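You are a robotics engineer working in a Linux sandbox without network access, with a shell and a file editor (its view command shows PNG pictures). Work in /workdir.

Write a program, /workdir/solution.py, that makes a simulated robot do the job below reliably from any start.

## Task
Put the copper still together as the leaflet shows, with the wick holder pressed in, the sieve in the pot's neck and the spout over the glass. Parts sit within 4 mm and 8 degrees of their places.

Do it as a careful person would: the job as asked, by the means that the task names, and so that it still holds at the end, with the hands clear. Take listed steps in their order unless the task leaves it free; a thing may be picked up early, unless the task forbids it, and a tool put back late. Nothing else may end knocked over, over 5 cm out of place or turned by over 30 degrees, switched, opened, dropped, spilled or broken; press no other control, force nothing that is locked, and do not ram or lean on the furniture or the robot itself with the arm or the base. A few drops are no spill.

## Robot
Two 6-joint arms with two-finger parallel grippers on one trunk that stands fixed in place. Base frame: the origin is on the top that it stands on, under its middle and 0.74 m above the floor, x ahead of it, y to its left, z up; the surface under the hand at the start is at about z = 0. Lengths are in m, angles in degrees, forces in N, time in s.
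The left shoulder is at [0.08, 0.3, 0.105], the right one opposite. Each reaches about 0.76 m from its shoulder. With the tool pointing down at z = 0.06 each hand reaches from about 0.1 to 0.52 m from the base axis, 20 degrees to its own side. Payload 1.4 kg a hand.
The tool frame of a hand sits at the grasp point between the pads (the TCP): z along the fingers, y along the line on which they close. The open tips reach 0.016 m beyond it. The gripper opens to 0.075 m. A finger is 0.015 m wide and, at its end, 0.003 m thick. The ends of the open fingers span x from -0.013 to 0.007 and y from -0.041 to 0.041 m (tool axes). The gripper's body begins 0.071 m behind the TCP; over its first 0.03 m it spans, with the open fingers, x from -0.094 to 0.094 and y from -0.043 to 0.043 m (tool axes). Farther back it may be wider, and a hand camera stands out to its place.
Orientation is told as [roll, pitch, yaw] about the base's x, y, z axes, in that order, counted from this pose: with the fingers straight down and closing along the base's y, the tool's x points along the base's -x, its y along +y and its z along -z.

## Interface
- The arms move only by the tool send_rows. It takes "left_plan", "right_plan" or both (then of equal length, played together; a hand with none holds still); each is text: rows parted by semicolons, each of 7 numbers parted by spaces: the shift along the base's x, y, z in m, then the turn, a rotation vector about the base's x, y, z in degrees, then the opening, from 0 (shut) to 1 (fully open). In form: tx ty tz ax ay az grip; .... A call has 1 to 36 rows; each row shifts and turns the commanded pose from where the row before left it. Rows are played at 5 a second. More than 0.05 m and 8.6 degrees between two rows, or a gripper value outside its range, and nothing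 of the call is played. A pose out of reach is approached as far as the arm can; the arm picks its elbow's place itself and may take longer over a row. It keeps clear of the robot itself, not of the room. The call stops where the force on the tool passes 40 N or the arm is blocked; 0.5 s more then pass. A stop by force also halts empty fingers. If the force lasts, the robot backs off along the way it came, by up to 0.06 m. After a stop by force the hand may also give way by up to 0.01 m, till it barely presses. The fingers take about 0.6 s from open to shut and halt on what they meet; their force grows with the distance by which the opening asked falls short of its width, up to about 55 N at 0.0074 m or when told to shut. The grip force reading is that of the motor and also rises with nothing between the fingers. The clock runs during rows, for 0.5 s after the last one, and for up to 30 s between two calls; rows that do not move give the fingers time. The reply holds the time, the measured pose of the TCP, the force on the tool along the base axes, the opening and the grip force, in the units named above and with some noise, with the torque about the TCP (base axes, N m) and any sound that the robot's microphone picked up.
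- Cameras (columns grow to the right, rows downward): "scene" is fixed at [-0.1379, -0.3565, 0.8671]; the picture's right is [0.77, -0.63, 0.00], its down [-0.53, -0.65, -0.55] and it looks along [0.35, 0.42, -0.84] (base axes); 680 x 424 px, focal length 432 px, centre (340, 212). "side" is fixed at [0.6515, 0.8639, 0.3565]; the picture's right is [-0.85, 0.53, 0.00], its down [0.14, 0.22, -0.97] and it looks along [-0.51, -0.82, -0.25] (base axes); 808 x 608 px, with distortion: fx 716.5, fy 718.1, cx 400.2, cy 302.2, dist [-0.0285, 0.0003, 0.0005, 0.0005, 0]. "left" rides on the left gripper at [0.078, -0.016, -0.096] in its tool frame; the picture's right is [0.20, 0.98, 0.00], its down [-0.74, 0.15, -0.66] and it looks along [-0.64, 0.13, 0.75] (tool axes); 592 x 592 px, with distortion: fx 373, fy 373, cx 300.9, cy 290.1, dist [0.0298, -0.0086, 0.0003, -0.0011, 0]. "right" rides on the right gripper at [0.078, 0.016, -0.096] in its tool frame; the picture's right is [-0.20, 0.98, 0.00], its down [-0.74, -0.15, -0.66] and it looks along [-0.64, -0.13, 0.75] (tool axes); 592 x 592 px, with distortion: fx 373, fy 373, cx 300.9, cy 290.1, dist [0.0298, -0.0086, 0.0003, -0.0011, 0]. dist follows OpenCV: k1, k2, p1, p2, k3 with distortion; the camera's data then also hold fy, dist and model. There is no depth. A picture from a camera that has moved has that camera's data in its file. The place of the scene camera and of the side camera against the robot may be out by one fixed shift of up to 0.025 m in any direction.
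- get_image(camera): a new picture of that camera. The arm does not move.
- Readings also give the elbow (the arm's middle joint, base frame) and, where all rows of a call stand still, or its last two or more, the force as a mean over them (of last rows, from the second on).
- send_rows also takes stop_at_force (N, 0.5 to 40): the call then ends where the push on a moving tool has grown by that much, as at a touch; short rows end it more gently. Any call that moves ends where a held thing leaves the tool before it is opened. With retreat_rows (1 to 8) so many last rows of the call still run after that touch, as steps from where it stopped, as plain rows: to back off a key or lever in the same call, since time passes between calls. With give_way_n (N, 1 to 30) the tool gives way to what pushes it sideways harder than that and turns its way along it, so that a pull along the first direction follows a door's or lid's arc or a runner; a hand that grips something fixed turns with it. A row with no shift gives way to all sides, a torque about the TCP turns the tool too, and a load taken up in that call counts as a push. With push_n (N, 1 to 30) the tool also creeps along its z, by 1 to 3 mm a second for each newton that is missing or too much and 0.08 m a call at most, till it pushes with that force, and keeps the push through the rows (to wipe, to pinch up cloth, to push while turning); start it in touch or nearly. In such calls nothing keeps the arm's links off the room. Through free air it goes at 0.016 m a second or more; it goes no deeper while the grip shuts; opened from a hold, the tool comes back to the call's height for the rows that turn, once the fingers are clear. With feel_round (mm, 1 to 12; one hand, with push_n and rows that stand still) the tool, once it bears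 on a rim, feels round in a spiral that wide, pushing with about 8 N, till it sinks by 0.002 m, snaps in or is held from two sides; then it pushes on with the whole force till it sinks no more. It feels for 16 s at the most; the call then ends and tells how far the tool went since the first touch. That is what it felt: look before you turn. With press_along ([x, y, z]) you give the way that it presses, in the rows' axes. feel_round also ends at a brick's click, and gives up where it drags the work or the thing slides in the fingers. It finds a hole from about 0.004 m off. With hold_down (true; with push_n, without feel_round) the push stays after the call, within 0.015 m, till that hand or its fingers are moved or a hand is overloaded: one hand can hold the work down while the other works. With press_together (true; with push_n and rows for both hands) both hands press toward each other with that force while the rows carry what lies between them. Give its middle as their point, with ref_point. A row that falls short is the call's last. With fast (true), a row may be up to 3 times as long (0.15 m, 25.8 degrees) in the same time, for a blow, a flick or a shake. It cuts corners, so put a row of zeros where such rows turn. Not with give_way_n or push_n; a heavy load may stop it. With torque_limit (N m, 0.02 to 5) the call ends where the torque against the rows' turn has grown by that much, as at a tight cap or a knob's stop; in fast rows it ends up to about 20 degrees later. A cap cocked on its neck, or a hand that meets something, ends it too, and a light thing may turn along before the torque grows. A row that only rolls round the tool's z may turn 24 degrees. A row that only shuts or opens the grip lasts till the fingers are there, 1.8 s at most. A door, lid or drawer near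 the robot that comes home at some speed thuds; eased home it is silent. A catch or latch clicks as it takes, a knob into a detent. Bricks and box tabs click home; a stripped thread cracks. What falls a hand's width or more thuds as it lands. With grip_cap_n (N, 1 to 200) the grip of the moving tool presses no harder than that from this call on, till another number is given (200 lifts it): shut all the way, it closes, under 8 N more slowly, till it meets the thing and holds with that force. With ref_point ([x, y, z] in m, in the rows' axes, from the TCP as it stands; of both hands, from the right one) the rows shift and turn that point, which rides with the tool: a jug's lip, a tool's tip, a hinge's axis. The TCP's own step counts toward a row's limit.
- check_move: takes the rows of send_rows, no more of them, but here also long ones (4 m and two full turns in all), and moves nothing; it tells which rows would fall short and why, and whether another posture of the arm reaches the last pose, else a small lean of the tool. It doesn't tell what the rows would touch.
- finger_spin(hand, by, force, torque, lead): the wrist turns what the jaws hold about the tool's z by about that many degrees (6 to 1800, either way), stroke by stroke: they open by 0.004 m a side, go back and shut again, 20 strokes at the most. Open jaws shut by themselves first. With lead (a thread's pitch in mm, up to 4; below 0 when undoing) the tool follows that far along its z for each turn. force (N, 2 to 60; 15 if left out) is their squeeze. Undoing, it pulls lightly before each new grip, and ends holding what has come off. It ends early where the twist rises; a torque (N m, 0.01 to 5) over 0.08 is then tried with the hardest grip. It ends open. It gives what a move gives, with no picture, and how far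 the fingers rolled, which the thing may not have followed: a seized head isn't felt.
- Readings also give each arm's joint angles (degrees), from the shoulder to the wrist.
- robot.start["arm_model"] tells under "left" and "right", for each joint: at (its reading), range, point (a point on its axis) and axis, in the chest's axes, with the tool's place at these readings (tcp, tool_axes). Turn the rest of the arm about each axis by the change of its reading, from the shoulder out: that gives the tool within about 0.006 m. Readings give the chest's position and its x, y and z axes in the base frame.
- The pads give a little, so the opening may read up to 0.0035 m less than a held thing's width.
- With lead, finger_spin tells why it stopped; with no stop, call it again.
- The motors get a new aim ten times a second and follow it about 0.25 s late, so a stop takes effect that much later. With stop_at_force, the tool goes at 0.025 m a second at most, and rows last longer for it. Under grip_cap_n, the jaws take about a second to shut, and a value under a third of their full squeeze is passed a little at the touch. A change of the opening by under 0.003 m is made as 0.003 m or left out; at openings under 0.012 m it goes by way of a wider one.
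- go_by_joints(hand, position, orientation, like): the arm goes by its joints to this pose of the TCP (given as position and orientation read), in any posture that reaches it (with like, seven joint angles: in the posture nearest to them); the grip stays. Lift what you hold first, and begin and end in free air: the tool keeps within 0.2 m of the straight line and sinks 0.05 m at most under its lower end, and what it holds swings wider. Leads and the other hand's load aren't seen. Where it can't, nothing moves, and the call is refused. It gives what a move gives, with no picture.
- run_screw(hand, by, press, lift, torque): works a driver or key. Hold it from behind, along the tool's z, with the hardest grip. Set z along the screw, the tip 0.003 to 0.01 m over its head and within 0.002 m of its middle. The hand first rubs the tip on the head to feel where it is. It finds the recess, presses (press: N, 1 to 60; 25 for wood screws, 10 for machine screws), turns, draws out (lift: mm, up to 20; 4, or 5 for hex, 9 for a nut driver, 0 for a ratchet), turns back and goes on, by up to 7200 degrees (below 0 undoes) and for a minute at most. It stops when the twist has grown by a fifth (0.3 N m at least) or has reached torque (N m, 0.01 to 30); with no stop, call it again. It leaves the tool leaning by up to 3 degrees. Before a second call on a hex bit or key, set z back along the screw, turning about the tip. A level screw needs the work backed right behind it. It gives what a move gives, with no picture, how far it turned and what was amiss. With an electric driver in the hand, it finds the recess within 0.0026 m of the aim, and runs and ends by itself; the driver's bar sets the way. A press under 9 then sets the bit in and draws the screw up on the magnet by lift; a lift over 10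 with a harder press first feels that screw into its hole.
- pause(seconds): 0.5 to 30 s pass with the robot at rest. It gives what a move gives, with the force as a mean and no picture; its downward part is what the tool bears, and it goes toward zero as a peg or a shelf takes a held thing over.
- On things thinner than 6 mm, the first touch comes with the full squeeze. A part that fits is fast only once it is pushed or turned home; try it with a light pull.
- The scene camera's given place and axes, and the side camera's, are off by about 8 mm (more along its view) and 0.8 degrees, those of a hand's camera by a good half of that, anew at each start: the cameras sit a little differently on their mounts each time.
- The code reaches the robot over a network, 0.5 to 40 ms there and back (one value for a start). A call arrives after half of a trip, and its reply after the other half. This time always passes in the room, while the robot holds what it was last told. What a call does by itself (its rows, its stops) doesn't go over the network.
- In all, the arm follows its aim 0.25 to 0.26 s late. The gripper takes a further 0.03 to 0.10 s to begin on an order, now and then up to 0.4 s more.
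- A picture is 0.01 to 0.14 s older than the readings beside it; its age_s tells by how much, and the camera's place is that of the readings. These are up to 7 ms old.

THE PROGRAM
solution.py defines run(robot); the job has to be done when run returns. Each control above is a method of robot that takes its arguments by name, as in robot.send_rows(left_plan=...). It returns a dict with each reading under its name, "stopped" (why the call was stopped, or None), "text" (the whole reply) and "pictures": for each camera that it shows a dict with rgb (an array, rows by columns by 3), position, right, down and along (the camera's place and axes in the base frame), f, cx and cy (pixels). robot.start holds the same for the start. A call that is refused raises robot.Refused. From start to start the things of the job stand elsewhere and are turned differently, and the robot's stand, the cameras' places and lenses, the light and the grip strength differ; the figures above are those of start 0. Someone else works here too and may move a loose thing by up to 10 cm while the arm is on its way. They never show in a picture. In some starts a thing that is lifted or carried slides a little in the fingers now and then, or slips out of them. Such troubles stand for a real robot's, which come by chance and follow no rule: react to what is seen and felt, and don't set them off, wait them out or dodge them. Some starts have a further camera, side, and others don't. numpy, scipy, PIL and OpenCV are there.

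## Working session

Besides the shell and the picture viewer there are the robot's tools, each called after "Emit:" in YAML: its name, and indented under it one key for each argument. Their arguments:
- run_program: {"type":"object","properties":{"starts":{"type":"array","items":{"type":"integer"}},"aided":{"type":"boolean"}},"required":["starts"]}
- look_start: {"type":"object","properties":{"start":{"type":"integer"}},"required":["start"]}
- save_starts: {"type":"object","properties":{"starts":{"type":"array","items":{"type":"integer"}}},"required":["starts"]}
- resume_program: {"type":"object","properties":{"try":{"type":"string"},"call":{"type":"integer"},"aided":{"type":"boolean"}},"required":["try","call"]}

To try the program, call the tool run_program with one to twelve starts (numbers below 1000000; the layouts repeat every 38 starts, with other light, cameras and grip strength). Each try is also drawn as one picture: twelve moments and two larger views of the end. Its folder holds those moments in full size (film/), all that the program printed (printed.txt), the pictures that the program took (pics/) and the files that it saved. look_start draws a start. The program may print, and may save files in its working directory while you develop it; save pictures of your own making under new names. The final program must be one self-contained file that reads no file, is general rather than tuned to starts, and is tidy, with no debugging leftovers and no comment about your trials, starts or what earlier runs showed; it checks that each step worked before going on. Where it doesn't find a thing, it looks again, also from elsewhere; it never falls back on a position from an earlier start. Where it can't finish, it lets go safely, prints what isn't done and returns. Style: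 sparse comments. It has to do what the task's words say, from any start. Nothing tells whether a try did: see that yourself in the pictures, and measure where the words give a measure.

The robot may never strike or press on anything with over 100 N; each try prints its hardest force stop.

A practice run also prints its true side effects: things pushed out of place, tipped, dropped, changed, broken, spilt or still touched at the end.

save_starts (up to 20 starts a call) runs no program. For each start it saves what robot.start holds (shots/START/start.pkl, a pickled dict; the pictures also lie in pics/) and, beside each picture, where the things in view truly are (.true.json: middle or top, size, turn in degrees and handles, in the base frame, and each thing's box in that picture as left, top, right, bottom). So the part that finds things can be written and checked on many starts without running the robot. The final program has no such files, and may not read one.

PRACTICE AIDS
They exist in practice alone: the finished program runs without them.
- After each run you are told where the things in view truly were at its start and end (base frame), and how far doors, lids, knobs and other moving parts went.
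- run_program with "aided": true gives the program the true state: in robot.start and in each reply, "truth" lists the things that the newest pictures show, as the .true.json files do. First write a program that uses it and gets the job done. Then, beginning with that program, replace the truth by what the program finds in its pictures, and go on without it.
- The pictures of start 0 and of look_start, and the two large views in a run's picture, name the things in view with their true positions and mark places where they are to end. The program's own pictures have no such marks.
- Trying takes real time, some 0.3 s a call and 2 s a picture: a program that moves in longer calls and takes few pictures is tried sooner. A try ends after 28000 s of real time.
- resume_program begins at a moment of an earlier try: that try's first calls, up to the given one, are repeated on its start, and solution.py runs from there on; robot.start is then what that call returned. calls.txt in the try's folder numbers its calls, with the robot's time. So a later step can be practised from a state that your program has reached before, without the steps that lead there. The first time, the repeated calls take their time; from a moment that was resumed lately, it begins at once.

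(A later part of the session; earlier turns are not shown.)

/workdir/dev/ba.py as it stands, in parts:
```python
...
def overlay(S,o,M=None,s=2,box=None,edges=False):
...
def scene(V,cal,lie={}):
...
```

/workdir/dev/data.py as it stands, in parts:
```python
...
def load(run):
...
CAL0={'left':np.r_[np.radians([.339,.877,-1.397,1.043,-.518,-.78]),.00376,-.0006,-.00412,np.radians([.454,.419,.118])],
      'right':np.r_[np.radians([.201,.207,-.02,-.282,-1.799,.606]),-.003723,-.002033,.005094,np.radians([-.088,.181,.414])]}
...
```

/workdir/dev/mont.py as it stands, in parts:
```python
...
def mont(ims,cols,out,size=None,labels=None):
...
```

```bash
cd /workdir; cat dev/kin.py dev/geom.py
```

```text
import numpy as np
from scipy.spatial.transform import Rotation as Rot

DOWN = np.diag([-1.0, 1.0, -1.0])
SIDE = {'left': 1.0, 'right': -1.0}
UPPER, FORE, FORE_BEND, WRIST, TOOL_Z, TOOL_X = 0.264, 0.25224, np.radians(13.76), 0.074, 0.1663, 0.044
LIMITS = np.radians([[-148, -88, 2, -88, -88, -118], [148, 118, 175, 88, 88, 118]])


def unit(v):
    v = np.asarray(v, float)
    return v / np.maximum(np.linalg.norm(v, axis=-1, keepdims=True), 1e-12)


def rot(v):
    return Rot.from_rotvec(v).as_matrix()


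def rotvec(R):
    return Rot.from_matrix(R).as_rotvec()


def pose(R=None, p=(0, 0, 0)):
    p = np.asarray(p, float)
    R = np.eye(3) if R is None else np.asarray(R, float)
    T = np.zeros(np.broadcast_shapes(R.shape[:-2], p.shape[:-1]) + (4, 4))
    T[..., :3, :3], T[..., :3, 3], T[..., 3, 3] = R, p, 1
    return T


def inv(T):
    R = np.swapaxes(T[..., :3, :3], -1, -2)
    return pose(R, -(R @ T[..., :3, 3:])[..., 0])


def apply(T, pts):
    return np.asarray(pts) @ np.swapaxes(T[..., :3, :3], -1, -2) + (T[..., None, :3, 3] if T.ndim > 2 else T[:3, 3])


def chain(hand, q):
    """Joint points, joint axes and tool pose for joint angles q (..., 6)."""
    q = np.asarray(q, float)
    c, s = np.cos(q[..., 0]), np.sin(q[..., 0])
    out = np.stack([c, s, 0 * c], -1)
    n = np.stack([-s, c, 0 * c], -1)
    up = np.zeros_like(out) + [0, 0, 1]

    def way(a):
        return out * np.sin(a)[..., None] + up * np.cos(a)[..., None]
    foot = np.zeros_like(out) + [0.06, 0.3 * SIDE[hand], 0.105]
    shoulder = foot + 0.02 * out
    elbow = shoulder + UPPER * way(q[..., 1])
    wrist = elbow + FORE * way(q[..., 1] + q[..., 2] - FORE_BEND)
    d = way(q[..., 1] + q[..., 2] + q[..., 3])
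    knuckle = wrist + WRIST * d
    x0 = np.cross(n, d)
    z = d * np.cos(q[..., 4:5]) + n * np.sin(q[..., 4:5])
    y0 = np.cross(z, x0)
    x = x0 * np.cos(q[..., 5:6]) + y0 * np.sin(q[..., 5:6])
    T = pose(np.stack([x, np.cross(z, x), z], -1), knuckle + TOOL_Z * z + TOOL_X * x)
    return (np.stack([foot, shoulder, elbow, wrist, knuckle, knuckle], -2),
            np.stack([up, n, n, n, -x0, z], -2), T)


def fk(hand, q):
    return chain(hand, q)[2]


def ik(hand, T):
    """Joint angles for tool poses T (..., 4, 4), and their least distance from a limit."""
    x, z, p = T[..., :3, 0], T[..., :3, 2], T[..., :3, 3]
    k = p - TOOL_Z * z - TOOL_X * x - [0.06, 0.3 * SIDE[hand], 0.105]
    q0 = np.arctan2(k[..., 1], k[..., 0])
    out = np.stack([np.cos(q0), np.sin(q0), 0 * q0], -1)
    n = np.stack([-np.sin(q0), np.cos(q0), 0 * q0], -1)
    q4 = np.arcsin(np.clip((z * n).sum(-1), -1, 1))
    a = np.arctan2((z * out).sum(-1), z[..., 2]) % (2 * np.pi)
    r = (k * out).sum(-1) - 0.02 - WRIST * np.sin(a)
    h = k[..., 2] - WRIST * np.cos(a)
    c = (r * r + h * h - UPPER ** 2 - FORE ** 2) / (2 * UPPER * FORE)
    bend = np.arccos(np.clip(c, -1, 1))
    q1 = np.arctan2(r, h) - np.arctan2(FORE * np.sin(bend), UPPER + FORE * np.cos(bend))
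    q2 = bend + FORE_BEND
    d = out * np.sin(a)[..., None] + np.array([0, 0, 1]) * np.cos(a)[..., None]
    x0 = np.cross(n, d)
    q5 = np.arctan2((x * np.cross(z, x0)).sum(-1), (x * x0).sum(-1))
    q = np.stack([q0, q1, q2, a - q1 - q2, q4, q5], -1)
    room = np.minimum(q - LIMITS[0], LIMITS[1] - q).min(-1)
    return q, np.minimum(room, np.where(c > 0.9, 0.9 - c, bend - 0.45))


def jacobian(hand, q):
    pts, axes, T = chain(hand, q)
    return np.concatenate([np.cross(axes, T[..., None, :3, 3] - pts), axes], -1).swapaxes(-1, -2)


def read_pose(reply, hand):
    R = Rot.from_euler('xyz', reply[hand + '_orientation'], degrees=True).as_matrix() @ DOWN
    return pose(R, reply[hand + '_position'])
from kin import *
import cv2
from scipy.spatial import ConvexHull, cKDTree

MM = 1e-3


def dot(a, b):
    return (a * b).sum(-1)


def norm(v):
    return np.linalg.norm(v, axis=-1)


def spread(counts):
    """For runs of the given lengths: the run and the fraction along it of each element."""
    counts = np.maximum(np.ceil(counts), 1).astype(int)
    run = np.repeat(np.arange(len(counts)), counts)
    return run, (np.arange(len(run)) - (np.cumsum(counts) - counts)[run] + 0.5) / counts[run]


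class Lathe:
    """A turned solid about z. Profile rows: radius, height (mm), and the label of the faces from there on."""

    def __init__(self, profile, at=(0, 0, 0), notch=0.0):
        self.rz = np.array([p[:2] for p in profile], float) * MM
        self.at, self.notch = np.array(at, float) * MM, notch * MM
        labels = [None]
        for p in profile[:-1]:
            labels.append(p[2] if len(p) > 2 else labels[-1])
        self.labels = labels[1:]
        self.step = np.diff(self.rz, axis=0)
        self.normal = unit(self.step[:, ::-1] * [1, -1])
        low, high = self.rz[:, 1].min(), self.rz[:, 1].max()
        self.centre = self.at + [0, 0, (low + high) / 2]
        self.radius = norm(self.rz - [0, (low + high) / 2]).max()

    def kept(self, x, y):
        return (x < 0) | (abs(y) >= self.notch)

    def hit(self, eye, rays):
        o = eye - self.at
        (r0, z0), (dr, dz) = self.rz[:-1].T, self.step.T
        flat = abs(dz) < 1e-7
        k = dr / np.where(flat, 1, dz)
        aa, ab = dot(rays[:, :2], rays[:, :2])[:, None], (rays[:, :2] @ o[:2])[:, None]
        rise = rays[:, 2:] + 1e-12
        a, b = r0 + k * (o[2] - z0), k * rise
        A, B = aa - b * b, ab - a * b
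        disc = B * B - A * (o[:2] @ o[:2] - a * a)
        t = (-B - np.sign(dz) * np.sqrt(np.maximum(disc, 0))) / (A + 1e-18)
        u = np.where(disc > 0, (o[2] + t * rise - z0) / np.where(flat, 1, dz), -1)
        t[:, flat] = (z0[flat] - o[2]) / rise
        r2 = o[:2] @ o[:2] + t[:, flat] * (2 * ab + t[:, flat] * aa)
        u[:, flat] = (np.sqrt(np.maximum(r2, 0)) - r0[flat]) / dr[flat]
        ok = (u >= 0) & (u <= 1) & (t > 0)
        if self.notch:
            ok &= self.kept(o[0] + t * rays[:, :1], o[1] + t * rays[:, 1:2])
        t[~ok] = np.inf
        face = t.argmin(1)
        return t[np.arange(len(t)), face], face

    def point(self, key):
        index = np.arange(len(self.rz))
        r, z = np.interp(key[:, 0], index, self.rz[:, 0]), np.interp(key[:, 0], index, self.rz[:, 1])
        return np.c_[r * np.cos(key[:, 1]), r * np.sin(key[:, 1]), z] + self.at

    def edges(self, eye, spacing):
        o = eye - self.at
        far, bearing = np.hypot(o[0], o[1]), np.arctan2(o[1], o[0])
        r, z = self.rz[:-1].T
        n, before = self.normal, np.roll(self.normal, 1, 0)
        i, u = spread(2 * np.pi * r / spacing)
        turn = 2 * np.pi * u
        view = np.c_[far * np.cos(turn - bearing) - r[i], o[2] - z[i]]
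        f1, f0 = dot(view, n[i]) > 0, dot(view, before[i]) > 0
        crease = (dot(n, before) < 0.8) | (np.array(self.labels) != np.roll(self.labels, 1))
        ok = (r[i] > 0) & ((f1 != f0) | (f1 & crease[i]))
        i, turn = i[ok], turn[ok]
        c = (r - n[:, 1] * (o[2] - z) / (n[:, 0] + 1e-12)) / (far + 1e-12)
        j, u = spread(norm(self.step) / spacing)
        j, u = j[abs(c[j]) < 1], u[abs(c[j]) < 1]
        side = bearing + np.r_[np.arccos(c[j]), -np.arccos(c[j])]
        j, u = np.tile(j, 2), np.tile(u, 2)
        key = np.c_[np.r_[i, j + u], np.r_[turn, side]]
        along = np.r_[np.c_[-np.sin(turn), np.cos(turn), 0 * turn],
                      unit(np.c_[self.step[j, 0] * np.cos(side), self.step[j, 0] * np.sin(side), self.step[j, 1]])]
        out = np.r_[unit(n + before)[i], n[j]]
        out = np.c_[out[:, 0] * np.cos(key[:, 1]), out[:, 0] * np.sin(key[:, 1]), out[:, 1]]
        ok = self.kept(*(self.point(key) - self.at).T[:2])
        return key[ok], along[ok], out[ok]


class Tube:
    """A round tube along a path (mm)."""

    def __init__(self, path, radius, label):
        self.path, self.bore, self.labels = np.array(path, float) * MM, radius * MM, [label]
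        self.beads = self.point(self.keys(0.35 * self.bore))
        self.centre = (self.path.min(0) + self.path.max(0)) / 2
        self.radius = norm(self.path - self.centre).max() + self.bore

    def keys(self, spacing):
        length = np.r_[0, np.cumsum(norm(np.diff(self.path, axis=0)))]
        s = np.interp(np.linspace(0, length[-1], int(length[-1] / spacing) + 2), length, np.arange(len(length)))
        return np.c_[s, np.zeros((len(s), 3))]

    def point(self, key):
        index = np.arange(len(self.path))
        return np.stack([np.interp(key[:, 0], index, a) for a in self.path.T], 1) + self.bore * key[:, 1:]

    def hit(self, eye, rays):
        c = self.beads - eye
        mid = rays @ c.T
        disc = mid * mid - (dot(c, c) - self.bore ** 2)
        i, j = np.nonzero((disc > 0) & (mid > 0))
        t = np.full(len(rays), np.inf)
        np.minimum.at(t, i, mid[i, j] - np.sqrt(disc[i, j]))
        return t, np.zeros(len(t), int)

    def edges(self, eye, spacing):
        key = self.keys(spacing)
        mid = self.point(key)
        along = unit(np.gradient(mid, axis=0))
        view = eye - mid - along * dot(eye - mid, along)[:, None]
        lean = np.minimum(self.bore / norm(view), 1)[:, None]
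        side = np.cross(along, unit(view)) * np.sqrt(1 - lean ** 2)
        out = np.r_[unit(view) * lean + side, unit(view) * lean - side]
        return np.c_[np.tile(key[:, 0], 2), out], np.r_[along, along], out


class Hull:
    """The convex hull of some corners (mm)."""

    def __init__(self, corners, label):
        self.corners, self.labels = np.array(corners, float) * MM, [label]
        hull = ConvexHull(self.corners)
        self.planes = np.unique(hull.equations.round(9), axis=0)
        n = hull.equations[:, :3]
        sides = [(*np.delete(hull.simplices[f], k), f, g) for f in range(len(n))
                 for k, g in enumerate(hull.neighbors[f]) if f < g and n[f] @ n[g] < 0.9999]
        self.ends, self.faces = np.array(sides)[:, :2], n[np.array(sides)[:, 2:]]
        self.centre = (self.corners.min(0) + self.corners.max(0)) / 2
        self.radius = norm(self.corners - self.centre).max()

    def point(self, key):
        a, b = self.corners[key[:, 0].astype(int)], self.corners[key[:, 1].astype(int)]
        return a + (b - a) * key[:, 2:]

    def hit(self, eye, rays):
        rate = rays @ self.planes[:, :3].T + 1e-15
        t = -(self.planes[:, :3] @ eye + self.planes[:, 3]) / rate
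        near, far = np.where(rate < 0, t, -np.inf).max(1), np.where(rate > 0, t, np.inf).min(1)
        return np.where((near < far) & (near > 0), near, np.inf), np.zeros(len(t), int)

    def edges(self, eye, spacing):
        a, b = self.corners[self.ends.T]
        front = dot(self.faces, (eye - a)[:, None]) > 0
        shown = (front[:, 0] != front[:, 1]) | (front[:, 0] & (dot(self.faces[:, 0], self.faces[:, 1]) < 0.8))
        i, u = spread(norm(b - a) / spacing)
        i, u = i[shown[i]], u[shown[i]]
        return np.c_[self.ends[i], u], unit(b - a)[i], unit(self.faces.sum(1))[i]


def box(xs, ys, zs, label):
    return Hull([(x, y, z) for x in xs for y in ys for z in zs], label)


def cast(solids, eye, rays):
    """Distance to the first face that each ray meets, and that face's solid and number."""
    best, which = np.full(len(rays), np.inf), np.full((len(rays), 2), -1)
    for k, solid in enumerate(solids):
        c = solid.centre - eye
        mid = rays @ c
        near = np.flatnonzero((c @ c - mid * mid < solid.radius ** 2) & (mid > -solid.radius))
        if len(near):
            t, face = solid.hit(eye, rays[near])
            nearer = t < best[near]
            near = near[nearer]
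            best[near], which[near, 0], which[near, 1] = t[nearer], k, face[nearer]
    return best, which


def hidden(solids, eye, points):
    return cast(solids, eye, unit(points - eye))[0] < norm(points - eye) - 0.2 * MM


def edgels(rgb):
    """Sub-pixel edge points: place, normal and contrast."""
    im = cv2.GaussianBlur(np.sqrt(rgb.astype(np.float32) / 255), (0, 0), 0.9)
    im = im @ np.array([[0.4, 1.3, 0.6], [0.5, -1.3, 0.6], [0.2, 0, -1.2]], np.float32)
    gx, gy = cv2.Scharr(im, -1, 1, 0, scale=1 / 32), cv2.Scharr(im, -1, 0, 1, scale=1 / 32)
    xx, yy, xy = dot(gx, gx), dot(gy, gy), dot(gx, gy)
    size = np.sqrt((xx + yy + np.hypot(xx - yy, 2 * xy)) / 2)
    size[:3], size[-3:], size[:, :3], size[:, -3:] = 0, 0, 0, 0
    floor = max(0.005, 2.2 * float(np.median(size)))
    y, x = np.nonzero(size > floor)
    angle = np.arctan2(2 * xy[y, x], xx[y, x] - yy[y, x]) / 2
    n, p, mid = np.c_[np.cos(angle), np.sin(angle)], np.c_[x, y].astype(np.float32), size[y, x]
    step = n / abs(n).max(1, keepdims=True)
    a, b = sample(size, p - step), sample(size, p + step)
    ok = (mid > a) & (mid >= b) & (np.minimum(a, b) > 0)
    a, b, mid = np.log(a[ok]), np.log(b[ok]), np.log(mid[ok])
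    return p[ok] + step[ok] * (0.5 * (a - b) / (a + b - 2 * mid - 1e-9))[:, None], n[ok], np.exp(mid) / floor


def sample(im, p):
    """Bilinear values of a picture at the points p (column, row)."""
    x, y = np.clip(p[..., 0], 0, im.shape[1] - 1.001), np.clip(p[..., 1], 0, im.shape[0] - 1.001)
    i, j = y.astype(int), x.astype(int)
    u, v = x - j, y - i
    if im.ndim == 3:
        u, v = u[..., None], v[..., None]
    return (im[i, j] * (1 - u) + im[i, j + 1] * u) * (1 - v) + (im[i + 1, j] * (1 - u) + im[i + 1, j + 1] * u) * v
```

```bash
cd /workdir; cat dev/pmodel.py dev/ba.py dev/data.py
```

```text
"""Parametric models (development)."""
from geom import *
import json,os
PF='/workdir/dev/params.json'
PAR=json.load(open(PF)) if os.path.exists(PF) else {}
DEF={}
def bez(P,n=40):
    P=np.array(P,float); t=np.linspace(0,1,n)[:,None]
    return (1-t)**3*P[0]+3*t*(1-t)**2*P[1]+3*t*t*(1-t)*P[2]+t**3*P[3]
def build(name,over={}):
    def p(k,d,sd=1.0):
        k=name+'.'+k; DEF[k]=(d,sd); return PAR.get(k,d)+over.get(k,0)
    def ring(ri,ro,z0,z1,c,lab,**k): return Lathe([(ri,z0,lab),(ro,z0),(ro,z1),(ri+c,z1),(ri,z1-c),(ri,z0)],**k)
    def screw(x,y,z,lab): return Lathe([(0,z,lab),(3,z),(3,z+1.5),(0,z+1.5)],at=(x,y,0))
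    if name=='board':
        z=p('z',20); x0,x1,w=p('x0',-62,3),p('x1',235,3),p('w',64,2); X=p('X',130,2); R=p('R',42); ro=p('pro',39.5); zp=p('zp',72)
        return [box((x0,x1),(-w,w),(0,z),'board'),ring(p('ri',24.7),p('ro',28.5),z,p('rz',26),p('rc',1,.3),'ring')]+\
          [ring(p('si',4),p('so',7.5),z,p('sz',32),p('sc',1.2,.3),'socket',at=(R*np.cos(a),R*np.sin(a),0)) for a in np.radians([90,210,330])]+\
          [ring(p('gi',20.7),p('go',24),z,p('gz',25),p('gc',1,.3),'ring',at=(p('G',198,3),0,0)),
           ring(p('pri',35.7),ro,zp,p('prz',88),p('prc',1.5,.3),'rim',at=(X,0,0),notch=p('notch',8)),
           Lathe([(0,z,'stand'),(p('f0',32),z),(p('f1',24),p('fz',26)),(p('f1',24),p('cz',58)),(p('f2',32),p('cz2',65)),(ro,p('cz2',65)),(ro,zp),(0,zp)],at=(X,0,0))]
    if name=='strip':
        z=p('z',14,3); a=p('a',105,3); w=p('w',22)
        return [box((-a,a),(-w,w),(0,z),'strip')]
    if name=='rack':
        z=p('z',8); w=p('w',17); 
        return [box((p('x0',-18,2),p('x1',148,2)),(-w,w),(0,z),'rack'),Lathe([(0,z,'rack'),(p('r',13),z),(p('r',13),p('h0',103,2)),(0,p('h0',103,2))]),Lathe([(0,z,'rack'),(p('r',13),z),(p('r',13),p('h1',22,2)),(0,p('h1',22,2))],at=(130,0,0))]
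    if name=='leaflet':
        w=p('w',210); a=(p('y0',-96,3),p('z0',3,2)); b=(p('y1',50,5),p('z1',263,3)); d=3
        return [Hull([(x,y+k*d*.87,z-k*d*.48) for x in(-w,w) for y,z in(a,b) for k in(0,1)],'leaflet')]
    if name=='burner':
        r,rt,ri,c=p('r',24),p('rt',11.5),p('ri',7),p('c',.8,.3); h=p('h',30,.3); d=p('d',18)
        return [Lathe([(0,0,'burner'),(r-1,0),(r,1),(r,p('s',20)),(rt,h,'burner top'),(ri+c,h),(ri,h-c),(ri,d),(0,d)])]
    if name=='wick':
        a,b,c=p('a',6.9),p('b',11,.3),p('c',3.5); z1,z2,z3=p('z1',11),p('z2',22),p('z3',28,.3); ch=p('ch',1,.3)
        return [Lathe([(0,0,'wick plug'),(a-ch,0),(a,ch),(a,z1,'wick'),(b,z1),(b,z2),(c,z2,'wick tip'),(c,z3),(0,z3)])]
    if name=='trivet':
        R=p('R',42); l=p('l',3.2); z0=p('z0',58); h=p('h',68,.3); ri,ro,c=p('ri',36),p('ro',48),p('c',1.5,.5); lc=p('lc',1,.3)
        return [Lathe([(ri,z0,'trivet'),(ro,z0),(ro,h),(ri+c,h),(ri,h-c),(ri,z0)])]+[Lathe([(0,0,'trivet leg'),(l-lc,0),(l,lc),(l,z0),(0,z0)],at=(R*np.cos(a),R*np.sin(a),0)) for a in np.radians([90,210,330])]
    if name=='pot':
        f=p('f',35); zf=p('zf',8,2); n=p('n',23.5); ni=p('ni',20.7); c=p('c',1,.3); h=p('h',90,.3); zl=p('zl',76,2); rl=p('rl',17); zn=p('zn',69)
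        body=[(p('r%d'%z,r,2),z) for r,z in((45.5,16),(48,24),(48.5,32),(47.5,40),(45,48),(40.5,56),(33.5,63))]
        return [Lathe([(0,0,'pot foot'),(f-1,0),(f,1),(f,zf),(p('rs',41,2),zf,'pot')]+body+[(n,zn,'pot neck'),(n,h),(ni+c,h),(ni,h-c,'pot inside'),(ni,zl),(rl,zl),(rl,zn-6),(0,zn-6)])]
    if name=='sieve':
        r,t,s,k=p('r',20,.3),p('t',2),p('s',2.8),p('k',6); h=p('h',37,.3)
        return [Lathe([(0,0,'sieve'),(r,0),(r,t),(s,t,'sieve knob'),(s,p('z0',20)),(k,p('z1',23)),(k,p('z2',35)),(p('kt',4.5),h),(0,h)])]
    if name=='column':
        f,r,ri,c,zf,h=p('f',20),p('r',23.5,.3),p('ri',20.7),p('c',1,.3),p('zf',12),p('h',57,.3); b=p('b',24); fi=p('fi',16); zi=p('zi',12,3); fc=p('fc',1,.3)
        return [Lathe([(fi,0,'column foot'),(f-fc,0),(f,fc),(f,zf,'column'),(r,zf),(r,p('b0',29)),(b,p('b0',29)),(b,p('b1',35)),(r,p('b1',35)),(r,h),(ri+c,h),(ri,h-c,'column inside'),(ri,zi),(fi,zi),(fi,0)])]
    if name=='dome':
        f,zf,n,ni,c,h,zn=p('f',20),p('zf',12),p('n',9.5),p('ni',5.5),p('c',1.4,.3),p('h',74,.3),p('zn',60); fc=p('fc',1,.3)
        body=[(p('r%d'%z,r,2),z) for r,z in((27.5,18),(29.7,24),(30,30),(28.5,37),(25,44),(20,50),(14,56))]
        return [Lathe([(0,0,'dome foot'),(f-fc,0),(f,fc),(f,zf),(p('rs',23.5),zf,'dome')]+body+[(n,zn,'dome neck'),(n,h),(ni+c,h),(ni,h-c),(ni,zn),(0,zn)])]
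    if name=='glass':
        r0,r,ri,h=p('r0',19.5),p('r',20,.3),p('ri',17.5),p('h',40,.3); zb=p('zb',5)
        return [Lathe([(0,0,'glass'),(r0,0),(r,h),(ri,h,'glass inside'),(ri,zb),(0,zb)])]
    if name=='pail':
        r,l,ri,h=p('r',35),p('l',37,.3),p('ri',33),p('h',90,.3); zb=p('zb',4,2); so,si,sz,sc=p('so',11),p('si',6),p('sz',25,5),p('sc',3); 
        return [Lathe([(0,0,'pail'),(r-1,0),(r,1),(r,p('l0',85)),(l,p('l1',87)),(l,h),(ri,h,'pail inside'),(ri,zb),(so,zb,'pail socket'),(so,sz),(si+sc,sz),(si,sz-p('sd',3)),(si,zb),(0,zb)]),
                Tube([(34,0,p('s0',13,3)),(p('sx1',54,2),0,p('s1',10,3)),(p('sx2',60,2),0,p('s2',4,2))],p('sr',3),'spout')]
    if name=='thermo':
        s,z,r,h=p('s',2.5),p('z',19),p('r',15,.3),p('h',31,.3); c=p('c',.6,.3)
        return [Lathe([(0,0,'thermo stem'),(s-c,0),(s,c),(s,z,'thermo'),(r,z),(r,h),(p('rd',13.5),h,'thermo dial'),(0,h)])]
    if name=='pipe':
        z0=p('z0',93,2); z1=p('z1',12,2); r=p('r',6.5); h=p('h',133,1); g=p('g',5,.3); C=p('C',10.5,.3); t=p('t',4.5); ri=p('ri',3); c=p('c',.8,.3); a=p('a',2); b=p('b',5); L=p('L',130,.5); pl=p('pl',12,.3)
        return [Lathe([(0,z0-pl,'pipe peg'),(g-1,z0-pl),(g,z0-pl+1),(g,z0,'pipe collar'),(C,z0),(C,z0+a),(r,z0+b,'pipe well'),(r,h),(ri+c,h),(ri,h-c),(ri,h-20),(0,h-20)]),
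                Lathe([(0,z1-pl,'pipe peg'),(g-1,z1-pl),(g,z1-pl+1),(g,z1,'pipe collar'),(C,z1),(C,z1+a),(p('r1',6),z1+b),(0,z1+b)],at=(L,0,0)),
                Tube(bez([(0,0,p('b0',101,3)),(p('b1x',45,10),0,p('b1z',135,10)),(p('b2x',130,10),0,p('b2z',125,10)),(L,0,z1+b+3)]),t,'pipe')]
    if name=='coil':
        s=p('s',5); u=np.linspace(0,1,120); R=p('R',21); n=p('n',4.25,.3); za,zb=p('za',31,3),p('zb',90,3)
        rr=R*np.interp(u,[0,p('u0',.1,.05),1-p('u1',.1,.05),1],[0,1,1,0]); th=2*np.pi*n*u*HAND
        cr,cf,ci,h=p('cr',9),p('cf',10.5),p('ci',5.7),p('h',122,.3)
        return [Lathe([(0,0,'coil stem'),(s-1,0),(s,1),(s,p('sz',33,2)),(0,p('sz',33,2))]),Tube(np.c_[rr*np.cos(th),rr*np.sin(th),za+(zb-za)*u],p('t',3.7),'coil'),
                Lathe([(0,p('c0',90,2),'coil cup'),(p('cb',5),p('c0',90,2)),(cr,p('c1',99,2)),(cr,p('c2',116,2)),(cf,h),(p('co',9.5),h),(ci,p('c3',118,2)),(ci,105),(0,105)])]
    if name=='finger':
        t0,t1,t2=p('t0',2.5),p('t1',8),p('t2',21)
        tip=[(p('xa',-5.5),0,p('zt',16.3,.3)),(p('xb',6),0,p('zt',16.3,.3)),(p('xc',7.7),0,p('zc',13)),(p('xa',-5.5),t0,p('zt',16.3,.3)),(p('xb',6),t0,p('zt',16.3,.3)),(p('xc',7.7),t0+.5,p('zc',13))]
        z1=p('z1',-22,3); mid=[(p('xm',-33),0,z1),(p('xn',11),0,z1),(p('xm',-33),t1,z1),(p('xo',11),t1,z1)]
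        z2=p('z2',-58,2); top=[(p('xp',-60),0,z2),(p('xq',13),0,z2),(p('xp',-60),t2,z2),(p('xr',13),t2,z2)]
        return [Hull(tip+mid,'hand'),Hull(mid+top,'hand'),Hull(top+[(x,y,-71) for x in(-100,p('xq',13)) for y in(0,t2)],'hand')]
HAND=1
from data import *
import pmodel
from pmodel import build,PAR,DEF
import scipy.sparse as sp, scipy.sparse.linalg as spl
NAMES={'spirit burner':'burner','iron trivet':'trivet','copper pot':'pot','herb sieve':'sieve','copper column':'column','copper onion dome':'dome','small glass':'glass','copper cooling pail':'pail','copper coil':'coil','swan neck pipe':'pipe','round thermometer':'thermo','wick holder':'wick','leaflet':'leaflet'}
def Rz(a): return rot([0,0,np.radians(a)])
def from_truth(t,lie=0):
    n=NAMES[t['name']]; R=Rz(t['yaw'])
    if t['tilt']>3: R=Rz(t['yaw']+lie)@rot([0,np.radians(t['tilt']),0])
    mid=np.array([{'pail':.013,'pipe':.065}.get(n,0),0,t['size'][2]/2])
    return pose(R,np.array(t['centre'])-R@mid)
MIRROR=np.diag([1.,-1,1,1])
BODY=[box((-100,12),(-43,43),(-95,-62),'hand')]
def things(S,o):
    """(key, model name, pose in world) of everything that picture o may show"""
    out=[(k,k,T) for k,T in S['T'].items() if o.get('skip') is None or k not in o['skip']]
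    F=tool(S,o)
    for s,M in((1,np.eye(4)),(-1,MIRROR)): out.append(('f%d'%s,'finger',F@pose(None,[0,s*o['gap']/2,0])@M))
    return out
def tool(S,o,dc=0): return fk(o['cam'],o['q']+(S['cal'][o['cam']]+dc)[:6])@six(o['d'])
def camera(S,o,dc=0): return tool(S,o,dc)@mount(o['cam'])@six((S['cal'][o['cam']]+dc)[6:])
def prep(o):
    if 'E' in o: return
    p,n,w=edgels(undist(o)[:,:,::-1]); o['E']=(p,n,w); o.setdefault('d',np.zeros(6))
def outline(S,o,M,px=2.5,maxd=.6):
    C=camera(S,o); eye=C[:3,3]; th=things(S,o); out=[]
    for key,name,T in th:
        e=apply(inv(T),eye)
        for k,s in enumerate(M[name]):
            c=apply(inv(C)@T,s.centre); d=norm(c)
            if d-s.radius>maxd or c[2]<-s.radius: continue
            ky,al,ou=s.edges(e,max(d-s.radius*.7,.08)*px/373)
            if not len(ky): continue
            P=apply(T,s.point(ky)); v=apply(inv(C),P); uv=proj(o['K'],C,P)
            ok=(v[:,2]>.03)&(uv>4).all(1)&(uv<588).all(1)&(P[:,2]>-.001)
            if ok.any(): out.append(dict(key=key,name=name,k=k,T=T,ky=ky[ok],al=al[ok]@T[:3,:3].T,P=P[ok],Q=P[ok]+ou[ok]@T[:3,:3].T*6e-5))
    if not out: return out
    Q=np.concatenate([a['Q'] for a in out]); hid=hidden(BODY,apply(inv(tool(S,o)),eye),apply(inv(tool(S,o)),Q))
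    for key,name,T in th:
        i=np.flatnonzero(~hid); hid[i]=hidden(M[name],apply(inv(T),eye),apply(inv(T),Q[i]))
    i=0
    for a in out:
        ok=~hid[i:i+len(a['P'])]; i+=len(ok)
        for f in('ky','al','P','Q'): a[f]=a[f][ok]
        a['uv']=proj(o['K'],C,a['P']); t=unit(proj(o['K'],C,a['P']+1e-5*a['al'])-a['uv']); a['n']=np.c_[-t[:,1],t[:,0]]
    return [a for a in out if len(a['P'])]
def dbl(n,k): return np.c_[n[:,0]**2-n[:,1]**2,2*n[:,0]*n[:,1]]*k
def models(over={}): return {n:build(n,over) for n in list(NAMES.values())+['board','strip','rack','finger']}
def step(scenes,sig,free=(),freecal=True,use=None,imsd=(.0005,.002),verbose=True):
    M=models(); pars=[k for k in DEF if any(k.startswith(f) for f in free)]
    MP={k:build(k.split('.')[0],{k:1e-3}) for k in pars}
    idx={}; n=0
    def slot(k,m):
        nonlocal n
        if k not in idx: idx[k]=np.arange(n,n+m); n+=m
        return idx[k]
    for k in pars: slot(k,1)
    for si,S in enumerate(scenes):
        for h in SIDE: slot((si,h),12)
        for k in S['T']: slot((si,k),6)
        for j,o in enumerate(S['V']): slot((si,j),6)
    H=np.zeros((n,n)); g=np.zeros(n); stats={}
    for si,S in enumerate(scenes):
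        for j,o in enumerate(S['V']):
            prep(o); out=outline(S,o,M)
            if not out: continue
            C=camera(S,o); F=tool(S,o); K=o['K']
            uv=np.concatenate([a['uv'] for a in out]); nn=np.concatenate([a['n'] for a in out]); own=np.concatenate([np.full(len(a['uv']),i) for i,a in enumerate(out)])
            p,en,ew=o['E']; kk=2*(sig+1)
            d,m=cKDTree(np.c_[uv,dbl(nn,kk)]).query(np.c_[p,dbl(en,kk)],distance_upper_bound=2.5*sig+1.8); ok=np.isfinite(d); m=m[ok]
            r=dot(p[ok]-uv[m],nn[m]); w=np.minimum(ew[ok]/4,1)*np.exp(-.5*(r/sig)**2)*np.exp(-(1-dot(en[ok],nn[m])**2)/.05)
            W=np.bincount(m,w,len(uv)); Rm=np.bincount(m,w*r,len(uv))/(W+1e-9); W=np.minimum(W,3); o['fit']=(W>.8).mean()
            dC=[inv(C)@camera(S,o,1e-6*np.eye(12)[k]) for k in range(12)]; dC=np.array([np.r_[D[:3,3],rotvec(D[:3,:3])] for D in dC]).T/1e-6
            for i,a in enumerate(out):
                if use and a['name'] not in use: continue
                s=own==i; w=W[s]/(sig**2)*.05; r=Rm[s]; P=a['P']; v=apply(inv(C),P)
                st=stats.setdefault(a['name'],[0,0,0]); st[0]+=s.sum(); st[1]+=(W[s]>.8).sum(); st[2]+=((W[s]>.8)*r*r).sum()
                gv=np.c_[a['n']*K[0,0]/v[:,2:],-K[0,0]*dot(a['n'],v[:,:2])/v[:,2]**2]; gw=gv@C[:3,:3].T
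                Jc=-np.c_[gv,np.cross(v,gv)]@dC; cols=[];J=[]
                if a['name']=='finger': Jc[:,:6]=0; w=w*.3
                else:
                    gt=gw@F[:3,:3]; J+=[-np.c_[gt,np.cross(apply(inv(F),P),gt)],np.c_[gw,np.cross(P-a['T'][:3,3],gw)]]; cols+=[idx[si,j],idx[si,a['key']]]
                J.append(Jc); cols.append(idx[si,o['cam']])
                for k in pars:
                    if k.startswith(a['name']+'.'):
                        J.append(dot(apply(a['T'],MP[k][a['k']].point(a['ky']))-P,gw)[:,None]/1e-3); cols.append(idx[k])
                J=np.hstack(J); c=np.concatenate(cols); H[np.ix_(c,c)]+=J.T@(J*w[:,None]); g[c]+=J.T@(w*r)
    def prior(c,x,sd): H[c,c]+=1/np.asarray(sd)**2; g[c]-=x/np.asarray(sd)**2
    for k in pars: prior(idx[k],PAR.get(k,DEF[k][0])-DEF[k][0],DEF[k][1]*.5)
    for si,S in enumerate(scenes):
        for h in SIDE: prior(idx[si,h],S['cal'][h]*freecal,np.r_[[.03]*6,[.004]*3,[.008]*3] if freecal else [1e-7]*12)
        for k,T in S['T'].items():
            T0,sd=S['prior'][k]; prior(idx[si,k],np.r_[T[:3,3]-T0[:3,3],rotvec(T[:3,:3]@T0[:3,:3].T)],sd)
        for j,o in enumerate(S['V']): prior(idx[si,j],o['d'],np.repeat(imsd,3))
    x=np.linalg.solve(H,g)*1.3
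    for k in pars: PAR[k]=float(PAR.get(k,DEF[k][0])+x[idx[k]][0])
    for si,S in enumerate(scenes):
        for h in SIDE: S['cal'][h]=S['cal'][h]+x[idx[si,h]]
        for k,T in S['T'].items(): d=x[idx[si,k]]; S['T'][k]=pose(rot(d[3:])@T[:3,:3],T[:3,3]+d[:3])
        for j,o in enumerate(S['V']): o['d']=o['d']+x[idx[si,j]]
    if verbose: print(sig,' '.join('%s %.2f/%.2f'%(k,v[1]/v[0],np.sqrt(v[2]/max(v[1],1))) for k,v in sorted(stats.items())),flush=True)
def overlay(S,o,M=None,s=2,box=None,edges=False):
    im=undist(o); im=cv2.resize((255*(im/255)**.8).astype('u1'),None,fx=s,fy=s,interpolation=cv2.INTER_CUBIC); o.setdefault('d',np.zeros(6))
    if edges:
        prep(o)
        for u in o['E'][0]: im[int((u[1]+.5)*s),int((u[0]+.5)*s)]=(255,0,0)
    for a in outline(S,o,M or models(),px=4):
        for u in a['uv']: cv2.circle(im,(int((u[0]+.5)*s*16-8),int((u[1]+.5)*s*16-8)),12,(0,255,0),-1,cv2.LINE_AA,4)
    im=im[::-1,::-1]
    return im if box is None else im[int(box[1]*s):int(box[3]*s),int(box[0]*s):int(box[2]*s)]
def scene(V,cal,lie={}):
    tr={t['name']:t for o in V for t in o['truth'] if t['name'] in NAMES}; T={};pr={}
    for n,t in tr.items():
        k=NAMES[n]; T[k]=from_truth(t,lie.get(k,0))
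        pr[k]=(T[k],[.0005,.0005,1e-5,1e-4,1e-4,.01] if t['tilt']<3 else [.003,.003,.002,.5,.5,.5])
    c=np.array(tr['swan neck pipe']['centre'])*[1,1,0]; pr['pipe']=(T['pipe'],[.0005,.0005,.0005,.01,.01,.01])
    for k,d in(('board',(-.14,.36,0)),('rack',(0,.065,0)),('strip',(-.197,-.03,0))):
        T[k]=pose(Rz(-90),c+d); pr[k]=(T[k],[.01,.01,1e-5,1e-4,1e-4,.01])
    return dict(V=V,cal={h:np.array(c) for h,c in cal.items()},T=T,prior=pr)
def savepar(): 
    import json; json.dump(PAR,open(pmodel.PF,'w'),indent=0)
from ex import *
import cv2,glob
np.set_printoptions(precision=3,suppress=True,linewidth=170)
def load(run):
    d=glob.glob(f'/workdir/runs/{run:03d}_*')[0]
    L=pickle.load(open(d+'/log.pkl','rb'))
    files=[f for f in sorted(glob.glob(d+'/pics/*.png'),key=lambda f:int(f.split('/')[-1].split('_')[0])) if not f.split('/')[-1].startswith('000_')]
    P=[l for l in L if l[0]=='pic']; out=[]
    assert len(P)==len(files),(len(P),len(files))
    for l,f in zip(P,files):
        p=l[3]; c=l[1]
        K=np.array([[p['f'],0,p['cx']],[0,p.get('fy',p['f']),p['cy']],[0,0,1]])
        u,_,vt=np.linalg.svd(np.stack([p['right'],p['down'],p['along']],1))
        o=dict(cam=c,file=f,K=K,dist=np.array(p.get('dist',np.zeros(5)),float),C=pose(u@vt,p['position']),reply=l[4],truth=l[5],tag=l[2],cmd=l[6],pic=p)
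        if c in SIDE: o['T']=read_pose(l[4],c); o['q']=ik(c,o['T'])[0]; o['gap']=l[4][c+'_finger_gap']
        out.append(o)
    return out
def undist(o):
    return cv2.undistort(cv2.imread(o['file']),o['K'],o['dist'])
def six(x): return pose(rot(np.asarray(x)[...,3:6]),np.asarray(x)[...,:3])
CAL0={'left':np.r_[np.radians([.339,.877,-1.397,1.043,-.518,-.78]),.00376,-.0006,-.00412,np.radians([.454,.419,.118])],
      'right':np.r_[np.radians([.201,.207,-.02,-.282,-1.799,.606]),-.003723,-.002033,.005094,np.radians([-.088,.181,.414])]}
def cam0(o):
    h=o['cam']; x=CAL0[h]; return fk(h,o['q']+x[:6])@mount(h)@six(x[6:])
def proj(K,C,P):
    v=apply(inv(C),P)@K.T; return v[...,:2]/v[...,2:]
def rect(o,C,c,W=60,Z=(-5,100),s=5,ax=(0,0,1),im=None,step=10):
    ax=unit(ax); c=np.array(c,float); e=unit(np.cross(ax,C[:3,3]-c))
    zz,xx=np.mgrid[Z[1]:Z[0]:-1/s,-W:W:1/s]
    uv=proj(o['K'],C,c+xx[...,None]*1e-3*e+zz[...,None]*1e-3*ax).astype('f')
    im=cv2.remap(undist(o) if im is None else im,uv[...,0],uv[...,1],cv2.INTER_CUBIC)
    im=(255*(im/255)**.7).astype('u1')
    for z in range(-200,300,step):
        for x in range(-200,201,step):
            p=(int((x+W)*s),int((Z[1]-z)*s)); cv2.circle(im,p,1,(0,255,0) if x else (255,255,0),-1)
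        cv2.putText(im,str(z),(0,int((Z[1]-z)*s)+4),0,.4,(255,255,255),1)
    return im
def truth_of(o,name): return [t for t in o['truth'] if name in t['name']][0]
def plane(o,C,org,ex,ey,X,Y,s,gamma=.6):
    yy,xx=np.mgrid[Y[1]:Y[0]:-1/s,X[0]:X[1]:1/s]
    uv=proj(o['K'],C,np.asarray(org)+xx[...,None]*1e-3*np.asarray(ex)+yy[...,None]*1e-3*np.asarray(ey)).astype('f')
    im=cv2.remap(undist(o),uv[...,0],uv[...,1],cv2.INTER_CUBIC); im=(255*(im/255)**gamma).astype('u1')
    for a in range(-300,301,10):
        for b in range(-300,301,10): cv2.circle(im,(int((a-X[0])*s),int((Y[1]-b)*s)),1 if a%50 or b%50 else 3,(0,255,0) if a or b else (255,0,255),-1)
    return im
```

```bash
cd /workdir; cat dev/ex.py dev/mont.py; cat solution.py
```

```text
"""Exploration helpers (development only)."""
import pickle, time, os
from kin import *
def mount(hand):
    s=SIDE[hand]
    R=np.array([[.2031*s,.9792,0],[-.7389,.1533*s,-.6562],[-.6425,.1333*s,.7546]]).T
    u,_,vt=np.linalg.svd(R)
    return pose(u@vt,[.078,-.016*s,-.096])
BODY=np.array([[x,y,z] for x in(-.1,.1) for y in(-.05,.05) for z in(-.07,-.12)]+[[0,.045,.016],[0,-.045,.016],[.1,0,-.08]])
class Ex:
    def __init__(s,robot):
        s.r=robot; s.last=robot.start; s.log=[]; s.g={'left':1,'right':1}
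        s.cmd={h:read_pose(robot.start,h) for h in SIDE}
    def rows(s,h,Ts,g=None,still=1,**kw):
        g=s.g[h] if g is None else g; s.g[h]=g
        rows=[];P=s.cmd[h]
        for T in Ts:
            rows.append(' '.join('%.6f'%v for v in [*(T[:3,3]-P[:3,3]),*np.degrees(rotvec(T[:3,:3]@P[:3,:3].T)),g])); P=T
        rows+=['0 0 0 0 0 0 %g'%g]*still
        while rows:
            r=s.r.send_rows(**{h+'_plan':';'.join(rows[:36])},**kw); rows=rows[36:]
        s.cmd[h]=P; s.last=r
        extra=[l for l in r['text'].split('\n') if 'reach' in l or 'stop' in l or 'sound' in l]
        if r['stopped'] or extra: print(h,r['stopped'],extra)
        s.log.append(('move',h,P.copy(),{k:v for k,v in r.items() if k!='pictures'}))
        return r
    def goq(s,h,q1,**kw):
        q0=ik(h,s.cmd[h])[0]
        for n in range(1,100):
            Ts=fk(h,q0+(q1-q0)*np.linspace(0,1,n+1)[:,None])
            if np.linalg.norm(np.diff(Ts[:,:3,3],axis=0),axis=1).max()<.04 and np.linalg.norm(rotvec(Ts[1:,:3,:3]@Ts[:-1,:3,:3].swapaxes(1,2)),axis=1).max()<.14: break
        return s.rows(h,Ts[1:],**kw)
    def line(s,h,T,step=.03,**kw):
        P=s.cmd[h]; d=T[:3,3]-P[:3,3]; w=rotvec(T[:3,:3]@P[:3,:3].T)
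        n=int(max(1,np.ceil(np.linalg.norm(d)/step),np.ceil(np.linalg.norm(w)/.13)))
        return s.rows(h,[pose(rot(w*k/n)@P[:3,:3],P[:3,3]+d*k/n) for k in range(1,n+1)],**kw)
    def pic(s,c,tag=''):
        r=s.r.get_image(camera=c); p=r['pictures'][c]
        s.log.append(('pic',c,tag,{k:v for k,v in p.items() if k!='rgb'},{k:v for k,v in s.last.items() if k!='pictures'},r.get('truth'),s.cmd.get(c)))
        return p
    def save(s): pickle.dump(s.log,open('log.pkl','wb'))
def safe(h,q,zmin=.125):
    T=fk(h,q); P=apply(T,BODY)
    return (P[...,2].min(-1)>zmin)&((P[...,0]<.5)|(P[...,2]>.29)).all(-1)&(P[...,0].max(-1)<.62)&(np.hypot(P[...,0]-.0,P[...,1]).min(-1)>.13)&(np.hypot(P[...,0]-.06,P[...,1]-.3*SIDE[h]).min(-1)>.13)
def path_safe(h,q0,q1,zmin=.115): return safe(h,q0+(q1-q0)*np.linspace(0,1,15)[:,None],zmin).all()
def views(h,target,rng,n=200000,dist=(.15,.4),zmin=.125):
    q=np.radians(rng.uniform([-110,-40,30,-20,-60,-110],[110,80,140,84,60,110],(n,6)))
    C=fk(h,q)@mount(h); v=apply(inv(C),np.array([target]))[:,0]; d=np.linalg.norm(v,axis=1)
    ok=(v[:,2]>0)&(abs(v[:,0]/v[:,2])<.2)&(v[:,1]/v[:,2]<-.3)&(v[:,1]/v[:,2]>-.5)&(d>dist[0])&(d<dist[1])
    q=q[ok]; return q[safe(h,q,zmin)]
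PARK={h:np.radians([50*SIDE[h],-10,75,70,0,0]) for h in SIDE}

SPH=np.array([[x,y,z,r] for x,y,z,r in
  [(0,s*.04,0,.018) for s in(-1,1)]+[(-.015,s*.045,-.035,.028) for s in(-1,1)]+[(-.04,s*.05,-.085,.05) for s in(-1,0,1)]+
  [(.085,0,-.1,.04),(.03,0,-.11,.035),(-.044,0,-.15,.05),(-.09,0,-.166,.05)]])
def clear(h,q,truth,base=None):
    pts,_,T=chain(h,q); P=np.concatenate([apply(T,SPH[:,:3]),pts[...,[2,3],:],.5*(pts[...,[1,2],:]+pts[...,[2,3],:])],-2); r=np.r_[SPH[:,3],.05,.05,.04,.04]
    d=(P[...,2]-r).min(-1)
    cyl=[(t['centre'][0],t['centre'][1],max(t['size'][:2] if t['tilt']<5 else t['size'])/2,t['foot_top_z'][1]) for t in truth if t['name']!='leaflet']
    sw=[t for t in truth if 'swan' in t['name']][0]['centre']
    cyl+=[(0,0,.07,1)]+[(x,sw[1]+y,.07,.075) for x in(.32,) for y in(.15,.22,.29,.36)]+[(.32,sw[1]-y,.1,.03) for y in(0,.1)]
    for x,y,R,z in cyl:
        a=np.hypot(P[...,0]-x,P[...,1]-y)-R; b=P[...,2]-z
        d=np.minimum(d,(np.hypot(np.maximum(a,0),np.maximum(b,0))+np.minimum(np.maximum(a,b),0)-r).min(-1))
    G=P[...,:len(SPH),:]; rg=r[:len(SPH)]
    for s in(-1,1): d=np.minimum(d,(np.hypot(G[...,0]-.06,G[...,1]-.3*s)-.07-rg+np.maximum(G[...,2]-.3,0)).min(-1))
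    for t in truth:
        if t['name']=='leaflet':
            x0=t['centre'][0]-.115; d=np.minimum(d,(np.maximum((x0-P[...,0])*.87+P[...,2]*.48,abs(P[...,1]-t['centre'][1])-.22)-r).min(-1))
    return np.minimum(d,(.72-P[...,0]-r).min(-1))
def lookposes(h,target,rng,n,dist,elev,row=(-.55,-.25),col=.15,roll=1.2):
    az=rng.uniform(0,2*np.pi,n); el=np.radians(rng.uniform(*elev,n)); d=rng.uniform(*dist,n)
    v=-np.stack([np.cos(az)*np.cos(el),np.sin(az)*np.cos(el),np.sin(el)],1)
    x=unit(np.cross([0,0,1],v)); R=np.stack([x,np.cross(v,x),v],-1)
    R=R@rot(np.c_[np.zeros((n,2)),rng.uniform(-roll,roll,n)])
    ray=unit(np.c_[rng.uniform(-col,col,n),rng.uniform(*row,n),np.ones(n)])
    w=np.cross(ray,[0,0,1.]); R=R@rot(unit(w)*np.arccos(ray[:,2:]))
    T=pose(R,np.asarray(target)-v*d[:,None])@inv(mount(h)); q,room=ik(h,T)
    ok=room>.05; return q[ok],az[ok],el[ok]
def route(e,h,q1,truth,rng,margin=.008):
    q0=ik(h,e.cmd[h])[0]; u=np.linspace(0,1,25)[:,None]
    ok=lambda a,b:clear(h,a+(b-a)*u,truth).min()>margin
    if ok(q0,q1): return [q1]
    for k in range(300):
        m=np.clip((q0+q1)/2+rng.normal(0,.35,6)*[1,1,1,1,1,1]+[0,-.1,-.2,-.2,0,0],LIMITS[0]+.1,LIMITS[1]-.1)
        if ik(h,fk(h,m))[1]>.05 and ok(q0,m) and ok(m,q1): return [m,q1]
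def shoot(e,h,target,truth,rng,dist,elevs,tag,**kw):
    used=[]
    for el in elevs:
        q,az,_=lookposes(h,target,rng,6000,dist,el,**kw)
        if not len(q): continue
        ok=clear(h,q,truth)>.012; q,az=q[ok],az[ok]
        sc=np.min([abs((az-a+np.pi)%(2*np.pi)-np.pi) for a in used],0) if used else rng.random(len(q))
        for i in np.argsort(-sc)[:8]:
            p=route(e,h,q[i],truth,rng)
            if p:
                for a in p: e.goq(h,a,still=1)
                e.pic(h,tag); used.append(az[i]); break
    return len(used)
import cv2,numpy as np,glob,sys
def mont(ims,cols,out,size=None,labels=None):
    o=[]
    for i,im in enumerate(ims):
        if isinstance(im,str): im=cv2.imread(im)
        im=np.ascontiguousarray(im)
        if size: im=cv2.resize(im,size if isinstance(size,tuple) else (size,size),interpolation=cv2.INTER_AREA if (size if not isinstance(size,tuple) else size[0])<im.shape[1] else cv2.INTER_CUBIC)
        if labels: cv2.putText(im,str(labels[i]),(4,18),0,.6,(0,255,0),2)
        o.append(im)
    while len(o)%cols: o.append(0*o[0])
    cv2.imwrite(out,np.vstack([np.hstack(o[i:i+cols]) for i in range(0,len(o),cols)]))
if __name__=='__main__':
    f=sys.argv[4:]
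    mont([cv2.imread(x)[::-1,::-1] if ('left' in x or 'right' in x) else cv2.imread(x) for x in f],int(sys.argv[2]),sys.argv[1],int(sys.argv[3]),[x.split('/')[-1][:-4] for x in f])
import sys; sys.path.insert(0,'/workdir/dev')
from ex import *
def run(robot):
    e=Ex(robot); rng=np.random.default_rng(0); truth=robot.start['truth']
    truth=list({t['name']:t for t in truth}.values())
    HOME=np.radians([0,10,70,60,0,0])
    for h in SIDE: e.goq(h,np.radians([0,15,70,70,0,0])); e.goq(h,HOME)
    if truth[0]['centre'][1]<0:
        e.goq('left',np.radians([-40,-15,75,55,-25,20])); print(apply(e.cmd['left']@mount('left'),[[0,0,0],[0,-.1,.25]]))
        tgt=apply(e.cmd['left']@mount('left'),[[0,-.11,.27]])[0]
    for h in SIDE: e.goq(h,HOME); e.goq(h,PARK[h])
    h='right'
    for t in truth:
        if t['name'] not in('wick holder','round thermometer','copper coil','swan neck pipe','copper cooling pail','small glass'): continue
        s=max(t['size']); d=(.11+.5*s,.16+.6*s)
        print(t['name'],shoot(e,h,t['centre'],truth,rng,d,[(5,25),(15,35),(25,40),(30,50),(45,65),(65,89)],t['name']))
    for a in route(e,h,HOME,truth,rng): e.goq(h,a)
    e.goq('left',HOME); e.goq('left',np.radians([-30,-10,70,35,-40,15]))
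    tgt=apply(e.cmd['left']@mount('left'),[[0,-.105,.25]])[0]; print(tgt)
    q=np.radians(rng.uniform([0,-40,30,-60,-80,-115],[110,80,140,84,80,115],(1500000,6)))
    T=fk(h,q); ok=(np.linalg.norm(apply(T,[[-.01,0,-.06]])[:,0]-tgt,axis=1)<.025); q=q[ok]; q=q[clear(h,q,truth)>.02]; T=fk(h,q); print(len(q))
    v=unit(tgt-(e.cmd['left']@mount('left'))[:3,3])
    for ax in ([1,0,0],[-1,0,0],[0,1,0],[0,-1,0],[.6,.6,-.5],[-.6,.6,-.5],[0,0,-1]):
        for i in np.argsort(-(T[:,:3,:3]@unit(ax))@v)[:5]:
            p=route(e,h,q[i],truth,rng)
            if p:
                for a in p: e.goq(h,a)
                e.pic('left','grip'); break
    e.save()
```

```bash
cd /workdir/dev; sed -i '1a from geom import *' ba.py; sed -i 's/def overlay(S,o,M=None,s=2,box=None/def overlay(S,o,M=None,s=2,crop=None/; s/return im if box is None else im\[int(box\[1\]\*s):int(box\[3\]\*s),int(box\[0\]\*s):int(box\[2\]\*s)\]/return im if crop is None else im[int(crop[1]*s):int(crop[3]*s),int(crop[0]*s):int(crop[2]*s)]/' ba.py
cat > /tmp/t1.py <<'E'
import sys; sys.path.insert(0,'/workdir/dev')
from ba import *
from mont import mont
import time
V6=load(6); V=[o for o in V6+load(5) if o['cam'] in SIDE and o['tag']!='grip']; S=scene(V,CAL0)
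t=time.time()
ims=[overlay(S,V6[i],s=1.5,crop=(100,260,500,592)) for i in (16,19,24,29,34,38,46,50,59)]
print(time.time()-t)
mont(ims,3,'/workdir/tmp/a.png')
E
python3 /tmp/t1.py
```

```text
0.44017601013183594
```

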